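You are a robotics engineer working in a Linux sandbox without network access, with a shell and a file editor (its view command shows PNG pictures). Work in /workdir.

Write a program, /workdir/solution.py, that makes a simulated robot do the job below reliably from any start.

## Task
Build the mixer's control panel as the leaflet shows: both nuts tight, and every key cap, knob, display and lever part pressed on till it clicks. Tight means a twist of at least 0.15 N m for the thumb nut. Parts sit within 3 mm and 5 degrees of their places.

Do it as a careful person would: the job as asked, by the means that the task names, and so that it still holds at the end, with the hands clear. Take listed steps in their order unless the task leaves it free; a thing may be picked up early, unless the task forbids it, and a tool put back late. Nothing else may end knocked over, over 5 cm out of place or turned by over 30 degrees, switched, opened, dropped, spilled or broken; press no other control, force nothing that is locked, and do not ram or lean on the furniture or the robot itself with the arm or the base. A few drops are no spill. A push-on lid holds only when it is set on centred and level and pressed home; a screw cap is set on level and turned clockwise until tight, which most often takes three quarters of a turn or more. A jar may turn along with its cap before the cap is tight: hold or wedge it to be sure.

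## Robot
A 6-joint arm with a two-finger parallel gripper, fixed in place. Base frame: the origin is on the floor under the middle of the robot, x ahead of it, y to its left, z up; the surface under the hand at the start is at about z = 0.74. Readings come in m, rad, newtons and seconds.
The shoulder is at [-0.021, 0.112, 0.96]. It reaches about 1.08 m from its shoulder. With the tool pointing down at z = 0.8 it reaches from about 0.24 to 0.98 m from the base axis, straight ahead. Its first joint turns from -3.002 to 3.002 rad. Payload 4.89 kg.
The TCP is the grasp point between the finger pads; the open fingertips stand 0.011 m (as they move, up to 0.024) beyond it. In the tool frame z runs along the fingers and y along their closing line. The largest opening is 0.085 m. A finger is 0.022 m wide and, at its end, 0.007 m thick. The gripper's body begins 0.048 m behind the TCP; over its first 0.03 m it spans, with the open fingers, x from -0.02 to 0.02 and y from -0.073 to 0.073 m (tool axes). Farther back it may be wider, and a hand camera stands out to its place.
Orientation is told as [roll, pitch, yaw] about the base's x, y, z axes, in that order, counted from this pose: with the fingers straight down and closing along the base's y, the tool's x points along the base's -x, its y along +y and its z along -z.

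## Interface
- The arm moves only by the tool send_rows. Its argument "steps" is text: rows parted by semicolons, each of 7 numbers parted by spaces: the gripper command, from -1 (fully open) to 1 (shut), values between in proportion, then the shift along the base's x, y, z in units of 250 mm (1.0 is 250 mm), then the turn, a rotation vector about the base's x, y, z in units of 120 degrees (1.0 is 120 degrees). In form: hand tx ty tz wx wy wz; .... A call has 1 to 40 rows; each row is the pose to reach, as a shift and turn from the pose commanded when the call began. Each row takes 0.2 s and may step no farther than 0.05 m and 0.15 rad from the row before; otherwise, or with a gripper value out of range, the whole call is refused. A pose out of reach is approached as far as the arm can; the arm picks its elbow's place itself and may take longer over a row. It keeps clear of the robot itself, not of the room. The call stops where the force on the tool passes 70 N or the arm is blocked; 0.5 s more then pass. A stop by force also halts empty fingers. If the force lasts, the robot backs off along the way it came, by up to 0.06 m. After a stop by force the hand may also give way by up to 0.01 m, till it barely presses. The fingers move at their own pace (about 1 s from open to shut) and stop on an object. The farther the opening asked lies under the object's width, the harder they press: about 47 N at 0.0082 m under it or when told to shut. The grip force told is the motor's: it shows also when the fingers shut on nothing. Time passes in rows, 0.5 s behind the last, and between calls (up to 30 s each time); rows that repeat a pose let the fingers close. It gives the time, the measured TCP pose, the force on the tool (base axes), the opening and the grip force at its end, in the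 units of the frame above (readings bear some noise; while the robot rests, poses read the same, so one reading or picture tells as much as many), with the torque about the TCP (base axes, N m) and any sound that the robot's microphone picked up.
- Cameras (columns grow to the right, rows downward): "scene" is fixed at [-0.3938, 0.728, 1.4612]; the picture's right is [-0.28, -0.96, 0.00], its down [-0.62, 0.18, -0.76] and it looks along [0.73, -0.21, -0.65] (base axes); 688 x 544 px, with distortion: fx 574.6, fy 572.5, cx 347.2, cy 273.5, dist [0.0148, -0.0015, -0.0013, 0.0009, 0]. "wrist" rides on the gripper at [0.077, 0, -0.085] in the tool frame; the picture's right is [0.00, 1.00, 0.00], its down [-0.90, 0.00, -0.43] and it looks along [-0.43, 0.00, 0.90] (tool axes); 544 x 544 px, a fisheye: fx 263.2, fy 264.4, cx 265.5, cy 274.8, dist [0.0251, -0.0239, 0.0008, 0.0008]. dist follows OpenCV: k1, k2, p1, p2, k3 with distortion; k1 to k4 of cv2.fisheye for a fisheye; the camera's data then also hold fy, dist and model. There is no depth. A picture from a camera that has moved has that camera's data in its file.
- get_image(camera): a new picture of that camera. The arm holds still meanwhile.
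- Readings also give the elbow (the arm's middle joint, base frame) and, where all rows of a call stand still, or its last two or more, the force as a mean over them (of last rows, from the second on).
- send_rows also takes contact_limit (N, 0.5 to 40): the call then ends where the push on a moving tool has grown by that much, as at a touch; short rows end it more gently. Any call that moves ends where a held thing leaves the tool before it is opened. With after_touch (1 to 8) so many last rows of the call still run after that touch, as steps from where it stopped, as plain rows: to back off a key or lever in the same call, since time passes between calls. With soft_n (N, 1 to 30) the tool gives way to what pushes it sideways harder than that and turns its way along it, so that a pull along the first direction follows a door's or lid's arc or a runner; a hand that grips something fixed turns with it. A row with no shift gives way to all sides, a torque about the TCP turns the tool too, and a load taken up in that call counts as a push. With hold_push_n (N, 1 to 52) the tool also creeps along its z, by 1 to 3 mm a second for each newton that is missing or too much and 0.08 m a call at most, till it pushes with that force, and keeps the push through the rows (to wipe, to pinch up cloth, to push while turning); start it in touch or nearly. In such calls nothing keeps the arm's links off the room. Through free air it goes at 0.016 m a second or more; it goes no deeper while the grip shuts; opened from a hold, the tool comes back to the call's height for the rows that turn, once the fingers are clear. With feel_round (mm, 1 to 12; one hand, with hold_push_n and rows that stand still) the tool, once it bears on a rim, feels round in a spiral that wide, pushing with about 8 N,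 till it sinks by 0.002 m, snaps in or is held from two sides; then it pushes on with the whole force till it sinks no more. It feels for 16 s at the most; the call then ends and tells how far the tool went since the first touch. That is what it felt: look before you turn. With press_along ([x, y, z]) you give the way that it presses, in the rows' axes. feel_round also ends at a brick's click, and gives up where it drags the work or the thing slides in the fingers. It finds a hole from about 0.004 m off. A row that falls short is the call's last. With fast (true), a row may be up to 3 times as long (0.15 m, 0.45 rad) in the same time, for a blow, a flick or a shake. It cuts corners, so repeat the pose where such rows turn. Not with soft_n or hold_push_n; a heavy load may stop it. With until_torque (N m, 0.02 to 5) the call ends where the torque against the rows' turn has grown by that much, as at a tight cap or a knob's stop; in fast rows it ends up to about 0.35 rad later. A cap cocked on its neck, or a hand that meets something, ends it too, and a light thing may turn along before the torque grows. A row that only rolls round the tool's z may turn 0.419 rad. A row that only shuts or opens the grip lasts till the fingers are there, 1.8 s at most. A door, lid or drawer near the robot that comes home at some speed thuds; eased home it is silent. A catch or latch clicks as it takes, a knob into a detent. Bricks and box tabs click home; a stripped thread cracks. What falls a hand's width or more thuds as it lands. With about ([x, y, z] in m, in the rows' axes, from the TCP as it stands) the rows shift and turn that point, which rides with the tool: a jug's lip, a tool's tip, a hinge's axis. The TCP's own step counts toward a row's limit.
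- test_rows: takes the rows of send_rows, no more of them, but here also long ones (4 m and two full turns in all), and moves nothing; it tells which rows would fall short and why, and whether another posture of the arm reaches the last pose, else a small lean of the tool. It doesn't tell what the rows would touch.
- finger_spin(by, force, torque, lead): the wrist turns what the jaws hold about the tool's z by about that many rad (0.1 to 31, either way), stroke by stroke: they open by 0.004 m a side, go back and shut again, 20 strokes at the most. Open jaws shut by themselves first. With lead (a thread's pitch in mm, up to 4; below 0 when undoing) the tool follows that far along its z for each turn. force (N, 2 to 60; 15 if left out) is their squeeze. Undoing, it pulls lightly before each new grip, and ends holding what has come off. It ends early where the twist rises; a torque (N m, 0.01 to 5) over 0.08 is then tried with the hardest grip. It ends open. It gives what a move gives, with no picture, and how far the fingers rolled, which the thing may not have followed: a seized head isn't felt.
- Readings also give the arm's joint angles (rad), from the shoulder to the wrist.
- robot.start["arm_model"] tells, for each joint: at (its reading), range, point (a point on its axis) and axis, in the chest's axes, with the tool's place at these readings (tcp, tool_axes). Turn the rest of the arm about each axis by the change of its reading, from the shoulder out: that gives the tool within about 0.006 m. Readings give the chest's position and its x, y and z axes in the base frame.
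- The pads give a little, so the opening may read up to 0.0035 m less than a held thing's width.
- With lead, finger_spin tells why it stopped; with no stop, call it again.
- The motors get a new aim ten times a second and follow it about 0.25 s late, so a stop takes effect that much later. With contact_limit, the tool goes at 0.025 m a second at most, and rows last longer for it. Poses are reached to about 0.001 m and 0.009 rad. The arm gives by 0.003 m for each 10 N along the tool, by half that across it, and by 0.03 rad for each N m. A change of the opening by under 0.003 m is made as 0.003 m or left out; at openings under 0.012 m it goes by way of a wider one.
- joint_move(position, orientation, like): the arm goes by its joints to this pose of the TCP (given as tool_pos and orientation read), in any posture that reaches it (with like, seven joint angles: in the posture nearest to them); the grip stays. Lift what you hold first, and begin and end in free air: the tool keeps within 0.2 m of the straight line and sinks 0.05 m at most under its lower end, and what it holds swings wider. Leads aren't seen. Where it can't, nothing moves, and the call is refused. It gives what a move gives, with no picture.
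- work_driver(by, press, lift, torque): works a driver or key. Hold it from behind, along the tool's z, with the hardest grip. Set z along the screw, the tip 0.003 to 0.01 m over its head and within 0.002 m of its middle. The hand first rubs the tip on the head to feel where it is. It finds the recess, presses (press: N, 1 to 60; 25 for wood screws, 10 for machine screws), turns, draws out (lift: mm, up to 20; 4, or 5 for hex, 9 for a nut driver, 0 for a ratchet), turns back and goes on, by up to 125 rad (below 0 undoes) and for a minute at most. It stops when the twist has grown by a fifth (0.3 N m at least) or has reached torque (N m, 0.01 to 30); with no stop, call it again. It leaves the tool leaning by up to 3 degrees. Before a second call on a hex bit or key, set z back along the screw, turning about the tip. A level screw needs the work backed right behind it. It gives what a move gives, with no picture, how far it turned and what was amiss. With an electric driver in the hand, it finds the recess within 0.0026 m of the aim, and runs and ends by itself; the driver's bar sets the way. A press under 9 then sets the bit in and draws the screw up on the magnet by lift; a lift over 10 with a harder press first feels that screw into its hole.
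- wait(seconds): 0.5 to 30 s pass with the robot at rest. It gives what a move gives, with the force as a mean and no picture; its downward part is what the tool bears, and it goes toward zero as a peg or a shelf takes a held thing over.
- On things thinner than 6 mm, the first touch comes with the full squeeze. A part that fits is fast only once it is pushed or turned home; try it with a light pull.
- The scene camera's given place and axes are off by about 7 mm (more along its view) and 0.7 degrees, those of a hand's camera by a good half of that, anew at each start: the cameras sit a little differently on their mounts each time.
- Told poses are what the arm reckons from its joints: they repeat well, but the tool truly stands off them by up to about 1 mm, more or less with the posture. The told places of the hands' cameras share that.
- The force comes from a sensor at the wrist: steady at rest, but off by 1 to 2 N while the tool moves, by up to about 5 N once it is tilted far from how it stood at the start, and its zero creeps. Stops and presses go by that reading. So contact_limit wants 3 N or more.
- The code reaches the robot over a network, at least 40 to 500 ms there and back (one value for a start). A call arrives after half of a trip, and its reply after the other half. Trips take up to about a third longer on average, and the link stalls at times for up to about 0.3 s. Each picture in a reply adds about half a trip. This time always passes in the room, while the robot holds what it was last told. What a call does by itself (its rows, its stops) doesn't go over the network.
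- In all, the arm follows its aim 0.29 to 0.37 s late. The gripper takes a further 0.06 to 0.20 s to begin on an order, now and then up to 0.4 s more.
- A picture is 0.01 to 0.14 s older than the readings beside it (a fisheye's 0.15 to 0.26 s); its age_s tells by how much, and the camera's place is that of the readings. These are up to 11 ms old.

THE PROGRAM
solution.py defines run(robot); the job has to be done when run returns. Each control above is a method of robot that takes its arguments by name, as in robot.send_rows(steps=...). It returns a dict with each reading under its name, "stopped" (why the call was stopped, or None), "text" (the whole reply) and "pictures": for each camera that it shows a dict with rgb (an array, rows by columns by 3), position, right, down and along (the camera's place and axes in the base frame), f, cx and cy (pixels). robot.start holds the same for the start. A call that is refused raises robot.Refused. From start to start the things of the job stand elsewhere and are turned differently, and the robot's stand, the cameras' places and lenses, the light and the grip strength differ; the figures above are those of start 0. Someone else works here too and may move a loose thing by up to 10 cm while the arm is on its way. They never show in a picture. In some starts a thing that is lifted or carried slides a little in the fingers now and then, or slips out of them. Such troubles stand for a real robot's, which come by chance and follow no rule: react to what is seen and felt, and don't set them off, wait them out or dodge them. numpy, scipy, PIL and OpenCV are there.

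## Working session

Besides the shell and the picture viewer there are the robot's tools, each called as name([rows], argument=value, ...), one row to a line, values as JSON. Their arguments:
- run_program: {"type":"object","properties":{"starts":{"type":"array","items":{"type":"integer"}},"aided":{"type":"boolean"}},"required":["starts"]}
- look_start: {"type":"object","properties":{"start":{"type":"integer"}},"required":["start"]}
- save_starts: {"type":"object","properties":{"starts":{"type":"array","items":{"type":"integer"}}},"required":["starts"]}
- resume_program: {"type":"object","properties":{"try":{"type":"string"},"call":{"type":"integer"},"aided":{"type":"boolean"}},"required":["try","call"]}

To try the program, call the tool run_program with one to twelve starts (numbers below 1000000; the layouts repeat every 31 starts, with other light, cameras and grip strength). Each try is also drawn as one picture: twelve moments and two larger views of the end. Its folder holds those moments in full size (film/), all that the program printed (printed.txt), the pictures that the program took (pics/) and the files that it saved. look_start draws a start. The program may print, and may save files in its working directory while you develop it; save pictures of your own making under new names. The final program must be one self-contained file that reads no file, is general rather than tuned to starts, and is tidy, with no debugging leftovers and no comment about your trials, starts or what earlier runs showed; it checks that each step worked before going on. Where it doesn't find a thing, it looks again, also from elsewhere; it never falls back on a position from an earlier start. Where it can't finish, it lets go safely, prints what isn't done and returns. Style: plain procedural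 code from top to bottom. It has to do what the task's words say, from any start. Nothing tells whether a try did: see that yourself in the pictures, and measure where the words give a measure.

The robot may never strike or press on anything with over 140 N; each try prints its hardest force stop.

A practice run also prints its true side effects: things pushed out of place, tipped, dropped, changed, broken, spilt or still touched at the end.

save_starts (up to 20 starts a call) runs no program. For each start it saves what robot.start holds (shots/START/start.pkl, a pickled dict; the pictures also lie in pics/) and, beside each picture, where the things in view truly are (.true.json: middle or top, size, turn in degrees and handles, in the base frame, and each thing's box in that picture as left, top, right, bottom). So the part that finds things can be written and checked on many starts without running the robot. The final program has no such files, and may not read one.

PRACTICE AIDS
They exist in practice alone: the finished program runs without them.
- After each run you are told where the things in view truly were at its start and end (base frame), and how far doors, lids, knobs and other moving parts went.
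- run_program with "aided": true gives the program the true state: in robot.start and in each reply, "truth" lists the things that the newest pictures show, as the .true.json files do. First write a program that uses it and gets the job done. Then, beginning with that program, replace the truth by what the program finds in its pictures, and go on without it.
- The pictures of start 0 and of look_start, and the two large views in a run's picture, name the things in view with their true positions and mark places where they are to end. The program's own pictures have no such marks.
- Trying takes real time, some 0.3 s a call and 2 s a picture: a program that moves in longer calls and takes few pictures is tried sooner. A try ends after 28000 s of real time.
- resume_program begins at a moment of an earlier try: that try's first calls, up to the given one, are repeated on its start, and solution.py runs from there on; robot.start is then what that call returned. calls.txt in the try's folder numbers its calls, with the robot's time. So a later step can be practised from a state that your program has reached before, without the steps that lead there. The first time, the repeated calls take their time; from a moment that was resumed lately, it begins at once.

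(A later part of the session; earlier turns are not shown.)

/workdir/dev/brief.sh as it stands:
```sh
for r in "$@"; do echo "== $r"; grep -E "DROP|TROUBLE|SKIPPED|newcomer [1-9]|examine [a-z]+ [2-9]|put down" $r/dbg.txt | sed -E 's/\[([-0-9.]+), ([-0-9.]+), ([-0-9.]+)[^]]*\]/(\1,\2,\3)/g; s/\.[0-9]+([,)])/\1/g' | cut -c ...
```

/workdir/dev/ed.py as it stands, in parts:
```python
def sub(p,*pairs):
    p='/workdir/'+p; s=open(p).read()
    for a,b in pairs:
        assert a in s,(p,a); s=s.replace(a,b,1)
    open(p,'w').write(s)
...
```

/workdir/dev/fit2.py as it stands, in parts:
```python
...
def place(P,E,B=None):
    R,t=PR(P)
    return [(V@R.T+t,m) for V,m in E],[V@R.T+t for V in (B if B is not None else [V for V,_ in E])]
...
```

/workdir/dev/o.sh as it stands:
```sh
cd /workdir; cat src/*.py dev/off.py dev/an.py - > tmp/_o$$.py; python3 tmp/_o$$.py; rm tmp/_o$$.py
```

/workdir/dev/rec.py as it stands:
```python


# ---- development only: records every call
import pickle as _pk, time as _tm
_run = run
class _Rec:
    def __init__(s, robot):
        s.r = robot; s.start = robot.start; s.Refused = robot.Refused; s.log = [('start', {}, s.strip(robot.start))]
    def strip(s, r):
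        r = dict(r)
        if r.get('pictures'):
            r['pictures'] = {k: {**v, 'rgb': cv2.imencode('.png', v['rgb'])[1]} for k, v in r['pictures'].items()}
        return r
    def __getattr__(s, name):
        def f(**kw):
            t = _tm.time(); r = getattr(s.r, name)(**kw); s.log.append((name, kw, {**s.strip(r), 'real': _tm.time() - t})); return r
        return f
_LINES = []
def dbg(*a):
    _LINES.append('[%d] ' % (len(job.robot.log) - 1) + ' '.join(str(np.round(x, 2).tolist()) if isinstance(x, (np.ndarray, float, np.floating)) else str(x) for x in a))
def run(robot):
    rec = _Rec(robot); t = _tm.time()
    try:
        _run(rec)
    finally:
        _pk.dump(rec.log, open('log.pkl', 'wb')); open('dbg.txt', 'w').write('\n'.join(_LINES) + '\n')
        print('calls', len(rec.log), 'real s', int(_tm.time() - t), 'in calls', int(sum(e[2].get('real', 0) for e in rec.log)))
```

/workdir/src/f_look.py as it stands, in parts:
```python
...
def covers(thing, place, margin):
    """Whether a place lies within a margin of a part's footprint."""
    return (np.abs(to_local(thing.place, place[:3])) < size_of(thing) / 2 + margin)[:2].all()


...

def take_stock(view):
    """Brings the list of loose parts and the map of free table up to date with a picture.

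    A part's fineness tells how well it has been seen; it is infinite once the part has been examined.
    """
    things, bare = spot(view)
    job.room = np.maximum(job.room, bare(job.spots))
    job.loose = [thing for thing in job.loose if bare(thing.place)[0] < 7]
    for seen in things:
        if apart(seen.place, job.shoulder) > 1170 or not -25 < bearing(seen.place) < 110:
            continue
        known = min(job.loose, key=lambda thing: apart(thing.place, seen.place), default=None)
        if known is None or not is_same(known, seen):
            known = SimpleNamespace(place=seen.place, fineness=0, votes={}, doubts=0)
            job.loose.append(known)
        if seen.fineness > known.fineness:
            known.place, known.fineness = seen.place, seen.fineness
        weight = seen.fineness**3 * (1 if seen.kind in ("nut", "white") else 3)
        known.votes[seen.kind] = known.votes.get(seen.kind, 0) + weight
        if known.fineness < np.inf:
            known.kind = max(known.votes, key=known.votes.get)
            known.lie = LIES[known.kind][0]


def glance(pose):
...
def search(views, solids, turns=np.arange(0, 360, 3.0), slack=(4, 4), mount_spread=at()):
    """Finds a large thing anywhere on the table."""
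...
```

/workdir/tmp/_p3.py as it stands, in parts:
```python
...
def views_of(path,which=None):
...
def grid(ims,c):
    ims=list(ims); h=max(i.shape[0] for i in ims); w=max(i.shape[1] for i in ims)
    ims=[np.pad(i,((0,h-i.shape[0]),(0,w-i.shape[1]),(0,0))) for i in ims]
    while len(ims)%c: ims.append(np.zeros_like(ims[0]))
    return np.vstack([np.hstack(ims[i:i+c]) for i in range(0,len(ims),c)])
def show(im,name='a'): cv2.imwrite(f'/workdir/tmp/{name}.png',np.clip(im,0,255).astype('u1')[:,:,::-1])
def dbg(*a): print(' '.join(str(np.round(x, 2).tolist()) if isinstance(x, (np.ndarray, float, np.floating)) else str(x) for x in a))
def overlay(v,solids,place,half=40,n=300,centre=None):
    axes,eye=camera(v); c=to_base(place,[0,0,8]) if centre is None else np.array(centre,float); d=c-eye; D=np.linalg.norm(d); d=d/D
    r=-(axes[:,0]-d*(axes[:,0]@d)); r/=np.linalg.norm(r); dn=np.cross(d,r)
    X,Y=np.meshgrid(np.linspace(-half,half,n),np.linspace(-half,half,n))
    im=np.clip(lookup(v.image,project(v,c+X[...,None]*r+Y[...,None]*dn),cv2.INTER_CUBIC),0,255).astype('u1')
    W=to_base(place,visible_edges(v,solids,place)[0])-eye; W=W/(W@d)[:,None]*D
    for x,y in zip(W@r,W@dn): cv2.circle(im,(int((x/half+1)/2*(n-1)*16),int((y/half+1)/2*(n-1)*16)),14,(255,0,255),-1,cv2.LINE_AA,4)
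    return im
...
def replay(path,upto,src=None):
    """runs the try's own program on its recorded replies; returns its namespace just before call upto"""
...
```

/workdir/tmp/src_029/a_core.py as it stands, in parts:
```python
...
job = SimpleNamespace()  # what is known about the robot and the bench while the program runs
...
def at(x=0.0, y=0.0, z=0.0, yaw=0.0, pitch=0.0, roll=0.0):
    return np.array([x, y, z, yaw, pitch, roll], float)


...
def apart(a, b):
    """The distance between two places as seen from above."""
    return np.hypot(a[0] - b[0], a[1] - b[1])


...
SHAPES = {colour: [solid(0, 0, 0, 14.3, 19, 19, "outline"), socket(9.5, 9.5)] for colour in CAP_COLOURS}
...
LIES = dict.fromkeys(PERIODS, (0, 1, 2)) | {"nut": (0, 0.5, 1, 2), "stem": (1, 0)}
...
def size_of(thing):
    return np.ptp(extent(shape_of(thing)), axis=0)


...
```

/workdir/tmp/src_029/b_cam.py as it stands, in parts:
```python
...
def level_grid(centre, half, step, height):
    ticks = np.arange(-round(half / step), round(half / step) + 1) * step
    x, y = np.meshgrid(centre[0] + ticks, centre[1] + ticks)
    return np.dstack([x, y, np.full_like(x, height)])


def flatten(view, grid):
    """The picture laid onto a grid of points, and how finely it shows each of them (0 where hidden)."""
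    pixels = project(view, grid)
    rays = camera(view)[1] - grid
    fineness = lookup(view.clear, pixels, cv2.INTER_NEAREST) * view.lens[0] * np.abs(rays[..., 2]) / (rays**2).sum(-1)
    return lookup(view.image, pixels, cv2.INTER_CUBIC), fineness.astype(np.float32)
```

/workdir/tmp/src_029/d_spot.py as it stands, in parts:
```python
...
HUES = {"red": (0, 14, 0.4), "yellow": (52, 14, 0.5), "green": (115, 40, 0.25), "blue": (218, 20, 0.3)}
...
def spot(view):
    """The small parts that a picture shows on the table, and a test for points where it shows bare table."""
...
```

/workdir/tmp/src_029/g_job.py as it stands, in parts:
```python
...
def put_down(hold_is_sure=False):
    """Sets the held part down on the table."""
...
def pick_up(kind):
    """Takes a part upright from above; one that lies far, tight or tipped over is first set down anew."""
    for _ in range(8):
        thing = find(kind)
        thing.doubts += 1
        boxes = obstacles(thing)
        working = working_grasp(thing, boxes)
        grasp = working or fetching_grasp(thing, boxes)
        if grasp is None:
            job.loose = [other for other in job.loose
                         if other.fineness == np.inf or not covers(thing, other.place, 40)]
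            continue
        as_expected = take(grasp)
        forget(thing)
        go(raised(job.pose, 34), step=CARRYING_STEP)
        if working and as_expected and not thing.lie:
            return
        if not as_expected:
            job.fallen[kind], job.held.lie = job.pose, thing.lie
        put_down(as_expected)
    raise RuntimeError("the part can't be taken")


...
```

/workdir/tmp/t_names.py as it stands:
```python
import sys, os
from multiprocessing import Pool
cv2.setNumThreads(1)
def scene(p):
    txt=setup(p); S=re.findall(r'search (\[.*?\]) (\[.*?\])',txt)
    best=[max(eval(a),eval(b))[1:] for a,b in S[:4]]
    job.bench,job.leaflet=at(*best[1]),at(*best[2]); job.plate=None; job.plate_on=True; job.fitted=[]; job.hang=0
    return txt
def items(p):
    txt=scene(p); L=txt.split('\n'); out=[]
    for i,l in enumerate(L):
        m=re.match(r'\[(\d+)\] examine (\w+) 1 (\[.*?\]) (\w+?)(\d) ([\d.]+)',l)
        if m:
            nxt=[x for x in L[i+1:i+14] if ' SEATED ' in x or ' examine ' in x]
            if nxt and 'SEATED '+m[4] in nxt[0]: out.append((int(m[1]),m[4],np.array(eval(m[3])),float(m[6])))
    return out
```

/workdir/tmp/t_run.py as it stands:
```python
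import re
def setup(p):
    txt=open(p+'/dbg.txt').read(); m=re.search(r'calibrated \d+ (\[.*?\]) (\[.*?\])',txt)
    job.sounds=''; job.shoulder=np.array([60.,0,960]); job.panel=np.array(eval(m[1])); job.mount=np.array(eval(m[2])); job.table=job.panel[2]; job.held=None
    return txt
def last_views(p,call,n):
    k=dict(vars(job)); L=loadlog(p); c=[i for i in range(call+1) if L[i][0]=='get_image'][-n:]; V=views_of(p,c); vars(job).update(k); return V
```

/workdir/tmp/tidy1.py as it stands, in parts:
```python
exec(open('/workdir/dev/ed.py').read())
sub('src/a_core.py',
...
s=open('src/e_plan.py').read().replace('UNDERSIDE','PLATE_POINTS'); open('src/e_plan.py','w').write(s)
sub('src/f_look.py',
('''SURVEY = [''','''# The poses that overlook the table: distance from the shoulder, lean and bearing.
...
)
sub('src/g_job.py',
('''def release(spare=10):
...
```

```bash
cd /workdir; bash dev/brief.sh runs/029_* | cut -c1-190; cat dev/gal.py
```

```text
== runs/029_start104
[233] put down green 0 (657,618,739) (0,-0,-0)
[267] put down green 0 (804,430,739) (-0,-0,-0)
[279] examine green 5 (804,429,739) green0 0.94 0.94 | green2 0.91 0.80 | green1 0.61 0.56 |
[348] put down yellow 0 (718,552,739) (-0,-0,0)
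[402] TROUBLE the grip has changed
[407] put down knob 0 (699,575,739) (0,0,-4)
[423] examine knob 5 (698,576,739) knob1 0.98 1.29 | knob1 0.82 0.68 | knob0 0.57 0.57 |
[433] put down knob 0 (737,529,739) (0,0,0)
[445] examine knob 5 (737,529,739) knob0 1.00 1.00 | knob2 1.00 0.84 | knob1 0.49 0.44 |
[496] put down stem 0 (678,328,739) (0,0,2)
== runs/029_start300
[89] put down nut 0 (752,400,739) (-0,0,0)
[101] examine nut 5 (763,406,739) nut0 0.63 0.60 | white0 0.63 0.63 | nut0 0.57 0.54 |
[110] put down nut 0 (766,375,739) (0,-0,-0)
[124] examine nut 5 (778,381,739) stem1 0.60 0.80 | nut0 0.57 0.53 | nut0 0.58 0.52 |
[134] examine nut 5 (868,370,739) nut0 0.88 1.08 | white0 0.64 0.64 | nut0 0.65 0.58 |
[451] put down stem 0 (784,384,739) (-0,-0,2)
== runs/029_start301
[40] TROUBLE a move fell short: stopped in row 5: the held thing left the tool; the commanded pose is now the measured one
[149] TROUBLE a move fell short: stopped in row 8: the held thing left the tool; the commanded pose is now the measured one
[168] examine red 5 (307,710,740) red0 0.81 0.81 | red2 0.77 0.66 | red1 0.54 0.49 |
[197] examine red 5 (241,732,740) red1 0.77 1.02 | red1 0.77 0.67 | red0 0.52 0.52 |
[206] put down red 0 (248,756,740) (-0,-0,1)
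[218] examine red 5 (247,757,740) red0 0.85 0.85 | red2 0.80 0.69 | red1 0.53 0.49 |
[246] examine red 5 (319,774,740) red0 0.83 0.83 | red2 0.81 0.68 | red1 0.55 0.51 |
[339] put down green 0 (490,744,740) (0,0,-0)
[495] TROUBLE a move fell short: stopped in row 3: the held thing left the tool; the commanded pose is now the measured one
[514] examine stem 5 (427,748,740) stem1 0.67 0.63 | stem0 0.39 0.39 | stem1 0.44 0.37 |
[525] put down stem 0 (445,724,740) (-0,0,2)
[537] examine stem 5 (440,726,740) stem0 0.67 0.67 | stem1 0.37 0.34 | stem1 0.27 0.27 |
[566] TROUBLE a move fell short: stopped in row 7: the held thing left the tool; the commanded pose is now the measured one
[585] examine grip 5 (534,401,740) grip2 0.72 0.95 | grip0 0.73 0.73 | grip1 0.67 0.57 |
[594] put down grip 1 (564,394,740) (0,0,0)
[606] examine grip 5 (565,394,740) grip1 0.63 0.83 | grip0 0.71 0.71 | grip2 0.69 0.58 |
[615] put down grip 0 (564,394,740) (-0,0,0)
[627] examine grip 5 (565,395,740) grip0 0.70 0.70 | grip1 0.66 0.60 | grip1 0.68 0.59 |
== runs/029_start302
[247] put down green 0 (772,445,738) (-0,0,0)
[380] put down display 0 (819,403,738) (0,0,0)
[415] put down stem 1 (683,360,738) (0,0,0)
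[430] put down stem 0 (683,360,738) (0,0,2)
== runs/029_start303
[150] TROUBLE the grasp missed
[411] put down stem 1 (770,409,739) (0,0,0)
[424] put down stem 0 (770,409,739) (0,0,1)
== runs/029_start304
[93] put down nut 0 (789,455,739) (0,-0,0)
[322] put down yellow 0 (772,480,739) (0,-0,0)
[424] put down stem 1 (789,455,739) (0,0,-0)
[438] put down stem 0 (789,455,739) (0,-0,1)
== runs/029_start305
[86] put down nut 0 (857,322,738) (0,0,0)
[241] put down green 0 (772,481,738) (0,0,0)
[274] put down green 0 (739,493,738) (-0,0,-0)
[307] put down blue 0 (857,322,738) (-0,-0,0)
[443] put down stem 1 (868,294,738) (0,-0,-0)
[457] put down stem 0 (868,294,738) (0,-0,2)
== runs/029_start306
[167] put down red 0 (419,737,739) (-0,-0,0)
[257] put down green 0 (755,505,739) (0,-0,0)
[291] put down blue 0 (755,505,739) (0,-0,-0)
[343] put down yellow 0 (819,403,739) (0,0,0)
[445] put down stem 0 (420,576,739) (-0,0,3)
[454] TROUBLE a move fell short: stopped in row 3: the held thing left the tool; the commanded pose is now the measured one
[459] put down stem 0 (430,593,739) (0,0,34)
[475] examine stem 5 (431,594,739) stem0 0.67 0.67 | stem1 0.42 0.42 | stem1 0.35 0.30 |
== runs/029_start307
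[269] put down blue 0 (901,178,739) (0,-0,-0)
[407] put down stem 1 (703,539,739) (-0,0,0)
[420] put down stem 0 (703,539,739) (-0,0,1)
== runs/029_start308
[89] TROUBLE the grasp missed
[407] put down stem 0 (501,344,739) (0,-0,1)
== runs/029_start91
[251] TROUBLE a move fell short: stopped in row 18: the held thing left the tool; the commanded pose is now the measured one
[271] examine green 5 (598,376,740) green0 0.94 0.94 | green2 0.92 0.80 | green1 0.66 0.59 |
[429] put down stem 0 (501,344,740) (0,-0,2)
== runs/029_start96
[42] TROUBLE a move fell short: stopped in row 9: the held thing left the tool; the commanded pose is now the measured one
[255] put down green 0 (718,552,738) (0,-0,0)
[288] put down green 0 (845,349,738) (-0,0,0)
[340] put down white 0 (755,505,738) (-0,-0,0)
[463] put down stem 0 (678,597,738) (-0,-0,1)
import sys,glob,cv2,numpy as np,os,re
tiles=[]
for d in sys.argv[1:]:
    f=sorted(glob.glob(d+'/pics/*wrist.png'),key=lambda p:int(os.path.basename(p).split('_')[0]))
    im=cv2.imread(f[-1]); im=cv2.resize(im[20:420,110:430],None,fx=1.0,fy=1.0)
    cv2.putText(im,d.split('start')[1],(4,18),0,0.7,(0,255,255),2); tiles.append(im)
while len(tiles)%4: tiles.append(tiles[0]*0)
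cv2.imwrite('/workdir/tmp/a.png',np.vstack([np.hstack(tiles[i:i+4]) for i in range(0,len(tiles),4)]))
```

```bash
cd /workdir; grep -n "nut" runs/029_start300/dbg.txt | sed -n 2,24p | cut -c1-170; (cat tmp/t_run.py; cat <<'E'
p='runs/029_start300'; setup(p)
ims=[]
for call,pl,n in ((79,(868,371),1),(101,(763,406),5),(124,(778,381),5)):
    for v in last_views(p,call,n): ims.append(overlay(v,SHAPES['nut'],at(*pl,job.table),32,260))
show(grid(ims,6))
E
) | dev/o.sh
```

```text
20:[59] examine nut 1 [328.77, 551.85, 739.81, 90.0, -0.0, 0.0] nut0 0.88 0.88 | white0 0.58 0.58 |
21:[63] took nut [0.73, 0.25, 0.49, 0.11, 0.11, 0.0] 21.5
31:[78] SEATED nut [0.32, -0.16, 1.3, 2.63] 0.93 []
32:[80] examine nut 1 [735.18, 441.86, 739.81, -180.0, -0.0, 0.0] nut0 0.67 0.67 | white0 0.63 0.63 |
33:[84] took nut [0.22, -0.46, -0.01, -0.38, -0.11, -0.0] 11.8
34:[89] put down nut 0 [752.82, 400.0, 739.81, 30.0, 0.0, 0.0] [-0.19, 0.32, 0.3, -0.03, -0.23, -0.0]
35:[101] examine nut 5 [763.06, 406.48, 739.81, 30.0, -0.0, 0.0] nut0 0.63 0.60 | white0 0.63 0.63 | nut0 0.57 0.54 |
36:[105] took nut [0.54, -0.38, -0.31, 0.31, 0.11, 0.0] 11.8
37:[110] put down nut 0 [766.36, 375.58, 739.81, 28.0, 0.0, 0.0] [0.4, -0.2, -0.1, 0.13, 0.17, 0.0]
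38:[124] examine nut 5 [778.25, 381.73, 739.81, -150.96, -0.0, 0.0] stem1 0.60 0.80 | nut0 0.57 0.53 | nut0 0.58 0.52 |
39:[134] examine nut 5 [868.02, 370.53, 739.81, 126.87, -0.0, 0.0] nut0 0.88 1.08 | white0 0.64 0.64 | nut0 0.65 0.58 |
40:[138] took nut [0.08, -0.23, -0.21, 0.25, -0.0, -0.29] 21.1
50:[153] SEATED nut [0.18, 0.09, 0.95, 0.12] 0.93 []
```

View /workdir/tmp/a.png

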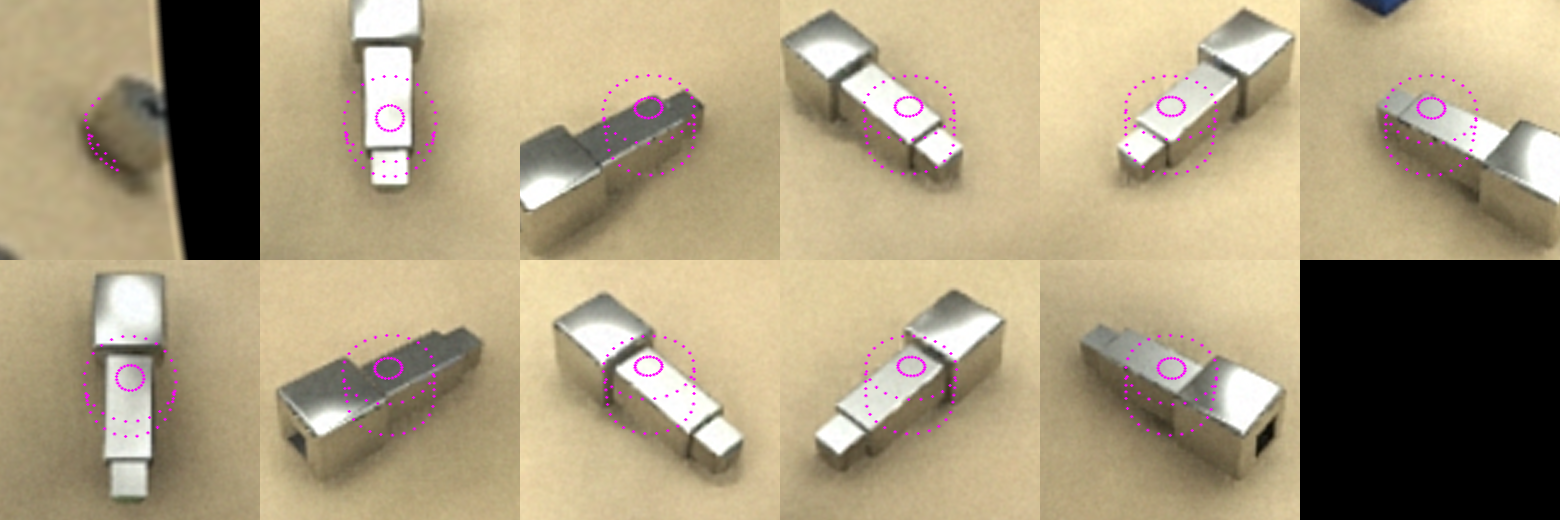

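```bash
cd /workdir; (cat tmp/t_run.py tmp/t_names.py; cat <<'E'
p='runs/029_start300'; scene(p)
k=dict(vars(job)); V=views_of(p,list(range(0,125))); vars(job).update(k)
ims=[]
for v in V:
    th,_=spot(v)
    s=[(t.kind,*t.place[[0,1,3]].round().astype(int).tolist(),round(float(t.fineness),2)) for t in th if apart(t.place,(745,425))<60 and t.kind not in HUES]
    if s: print(v.call,s)
    if v.call in (80,93,116): ims.append(flatten(v,level_grid((745,420),70,0.4,750))[0])
show(grid(ims,4))
E
) | dev/o.sh; grep "examine" runs/02[2689]_*/dbg.txt | awk '$4==1' | python3 -c "
import sys,re,collections,numpy as np
D=collections.defaultdict(list)
for l in sys.stdin:
    m=re.search(r'\] (\w+?\d(?:\.5)?) ([\d.]+) ([\d.]+) \|',l); D[m[1]].append(float(m[2]))
for k,v in D.items(): print(k,len(v),np.percentile(v,[0,2,10,50]).round(2))"
```

```text
2 [('stem', 758, 441, 180, 0.38)]
4 [('stem', 757, 440, 180, 0.41)]
12 [('stem', 757, 441, 178, 0.69)]
14 [('stem', 761, 444, 169, 0.24)]
20 [('nut', 727, 447, 167, 0.45)]
22 [('knob', 722, 454, 90, 0.36)]
28 [('nut', 728, 445, 180, 0.47)]
53 [('stem', 744, 447, 166, 0.46)]
55 [('stem', 749, 447, 162, 0.37)]
57 [('stem', 760, 444, 166, 0.55)]
76 [('stem', 760, 443, 164, 0.54)]
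78 [('stem', 748, 447, 161, 0.38)]
80 [('stem', 760, 444, 168, 0.82)]
93 [('stem', 777, 413, 34, 1.12)]
95 [('stem', 774, 412, 14, 1.32)]
97 [('stem', 777, 417, 17, 1.0)]
99 [('stem', 778, 415, 40, 0.99)]
101 [('stem', 774, 417, 29, 1.34)]
114 [('stem', 779, 381, 27, 1.62)]
116 [('stem', 780, 382, 32, 1.48)]
118 [('stem', 779, 380, 13, 1.25)]
120 [('stem', 781, 382, 23, 1.06)]
122 [('stem', 783, 383, 40, 1.07)]
124 [('stem', 778, 384, 28, 1.29)]
nut0 100 [0.67 0.81 0.88 0.91]
red0 182 [0.21 0.84 0.89 0.98]
green0 201 [0.79 0.84 0.89 0.97]
blue0 49 [0.84 0.89 0.92 1.  ]
white0 48 [0.68 0.68 0.74 0.92]
yellow0 61 [0.29 0.61 0.71 0.92]
knob0 97 [0.23 0.27 1.   1.  ]
display0 52 [0.53 0.58 0.97 1.  ]
stem1 63 [0.56 0.59 0.62 0.71]
stem0 38 [0.77 0.77 0.79 0.86]
grip0 48 [0.47 0.55 0.67 0.77]
```

View /workdir/tmp/a.png

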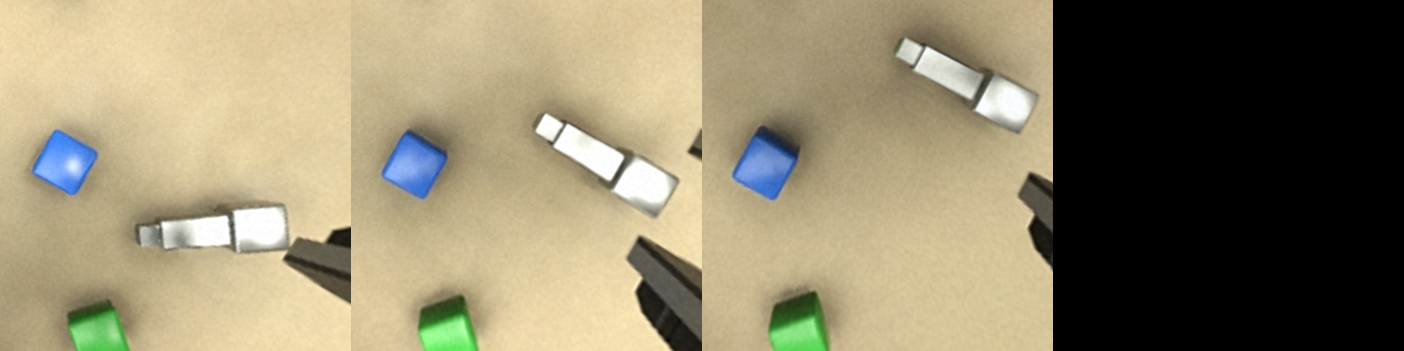

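```bash
cd /workdir; python3 - <<'E'
exec(open('/workdir/dev/ed.py').read())
sub('src/f_look.py',
('''def take_stock(view):
''','''def is_piece_of(whole, thing):
    """Whether what was noted as a part is only an end of a long one that has been glimpsed better."""
    return thing.kind not in HUES and thing.fineness < whole.fineness < np.inf \\
        and size_of(whole)[:2].max() > 40 and covers(whole, thing.place, 10)


def take_stock(view):
'''),
('''            known.lie = LIES[known.kind][0]
''','''            known.lie = LIES[known.kind][0]
    job.loose = [thing for thing in job.loose if not any(is_piece_of(whole, thing) for whole in job.loose)]
'''))
sub('src/g_job.py',
('''        if not as_expected:
            job.fallen[kind], job.held.lie = job.pose, thing.lie
        put_down(as_expected)
''','''        if as_expected:
            put_down(hold_is_sure=True)
        else:
            job.held.lie = thing.lie
            put_down()
            job.fallen[kind], job.loose[-1].fineness, job.loose[-1].votes = job.pose, 0, {}
'''))
E
cat src/*.py > tmp/new.py
(cat tmp/t_run.py; cat <<'E'
from multiprocessing import Pool
cv2.setNumThreads(1)
def work(p):
    txt=open(p+'/dbg.txt').read(); c=[int(x) for x in re.findall(r'\[(\d+)\] examine',txt)]; out=[]
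    for src in (None,'tmp/new.py'):
        j=replay(p,c[0]-1,src)['job']
        out.append(sorted((t.kind,int(t.place[0]),int(t.place[1])) for t in j.loose))
    return p,len(out[0]),len(out[1]),[t for t in out[0] if t not in out[1]],[t for t in out[1] if t not in out[0]],''.join(t[0][0] for t in out[1])
with Pool(2) as pool:
    for r in pool.imap(work,sorted(glob.glob('runs/029_*'))): print(*r,flush=True)
E
) | timeout 570 dev/o.sh
```

```text
runs/029_start104 19 18 [('grip', 535, 312)] [] bdgggggkknnrrrrswy
runs/029_start300 21 19 [('nut', 728, 445), ('white', 383, 443)] [] bdggggggkknnrrrrswy
runs/029_start301 21 20 [('knob', 525, 320)] [] bdggggggkknnrrrrrswy
runs/029_start302 20 20 [] [] bggggggkkknnrrrrsswy
runs/029_start303 21 19 [('knob', 774, 328), ('knob', 828, 430)] [] bdggggggkknnrrrrswy
runs/029_start304 19 18 [('grip', 707, 565)] [] bdgggggkknnrrrrswy
runs/029_start305 19 19 [] [] bdgggggkkknnrrrrswy
runs/029_start306 19 19 [] [] bdgggggkkknnrrrrswy
runs/029_start307 18 18 [] [] bdgggggkknnrrrrsww
runs/029_start308 18 18 [] [] bdgggggkknnrrrrswy
runs/029_start91 18 18 [] [] bdgggggkknnrrrrswy
runs/029_start96 20 18 [('knob', 673, 266), ('nut', 660, 644)] [] bdgggggkknnrrrrswy
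```

```bash
cd /workdir; diff -rq src tmp/src_029; grep -n "is_piece_of" src/*.py; cat dev/final.sh; cat dev/x_drop.py | head -50; cat src/*.py dev/rec.py > solution.py; python3 -c "import ast;ast.parse(open('solution.py').read())"; rm -rf tmp/src_030; cp -r src tmp/src_030; ls runs | tail -2; df -h . | tail -1
```

```text
Files src/f_look.py and tmp/src_029/f_look.py differ
Files src/g_job.py and tmp/src_029/g_job.py differ
src/f_look.py:38:def is_piece_of(whole, thing):
src/f_look.py:66:    job.loose = [thing for thing in job.loose if not any(is_piece_of(whole, thing) for whole in job.loose)]
cd /workdir; cat src/*.py | grep -v "^\s*dbg(" > solution.py; python3 -c "import ast;ast.parse(open('solution.py').read())"; grep -c dbg solution.py; wc -l solution.py


# practice overlay: lets go of parts at random places
_line_up, _attempt = line_up, attempt
CHANCE = 0.3


def line_up(seat, top):
    if not hasattr(job, "rng"):
        job.rng, job.dice = np.random.default_rng(int(job.robot.start["pictures"]["wrist"]["f"] * 1000)), set()
    key, rng = tuple(seat), job.rng
    if key not in job.dice:
        job.dice.add(key)
        if rng.random() < (CHANCE if job.held.kind in CAP_COLOURS else 1.6 * CHANCE):
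            start, goal = compose(job.pose, job.held.place)[:3], to_base(job.panel, seat[:3]) + [0, 0, top - seat[2] + 30]
            point = start + (goal - start) * rng.uniform(0.2, 1)
            if np.all(np.abs(to_local(job.panel, point)[:2]) < [175, 115]):
                point[2] = max(point[2], job.table + 78)
            pose = compose(at(*point, bearing(point) + rng.uniform(-60, 60), rng.uniform(-30, 30), rng.uniform(-20, 20)), inverse(job.held.place))
            travel(pose)
            dbg("DROP", job.held.kind, to_local(job.panel, point))
            set_opening(job.width + 14)
            set_opening(0)
            raise RuntimeError("let go on purpose")
    return _line_up(seat, top)


def attempt(step, *details):
    try:
        _attempt(step, *details)
    except LookupError as trouble:
        if step is not fit_part or getattr(job, "skipped", 0) > 1:
            raise
        job.skipped = getattr(job, "skipped", 0) + 1
        print("SKIPPED", details[0]); dbg("SKIPPED", details[0])
        recover()
        job.reference = SimpleNamespace(views=panel_views(), panel=job.panel)
029_start91
029_start96
/dev/vda        252G   15G   67G  19% /
```

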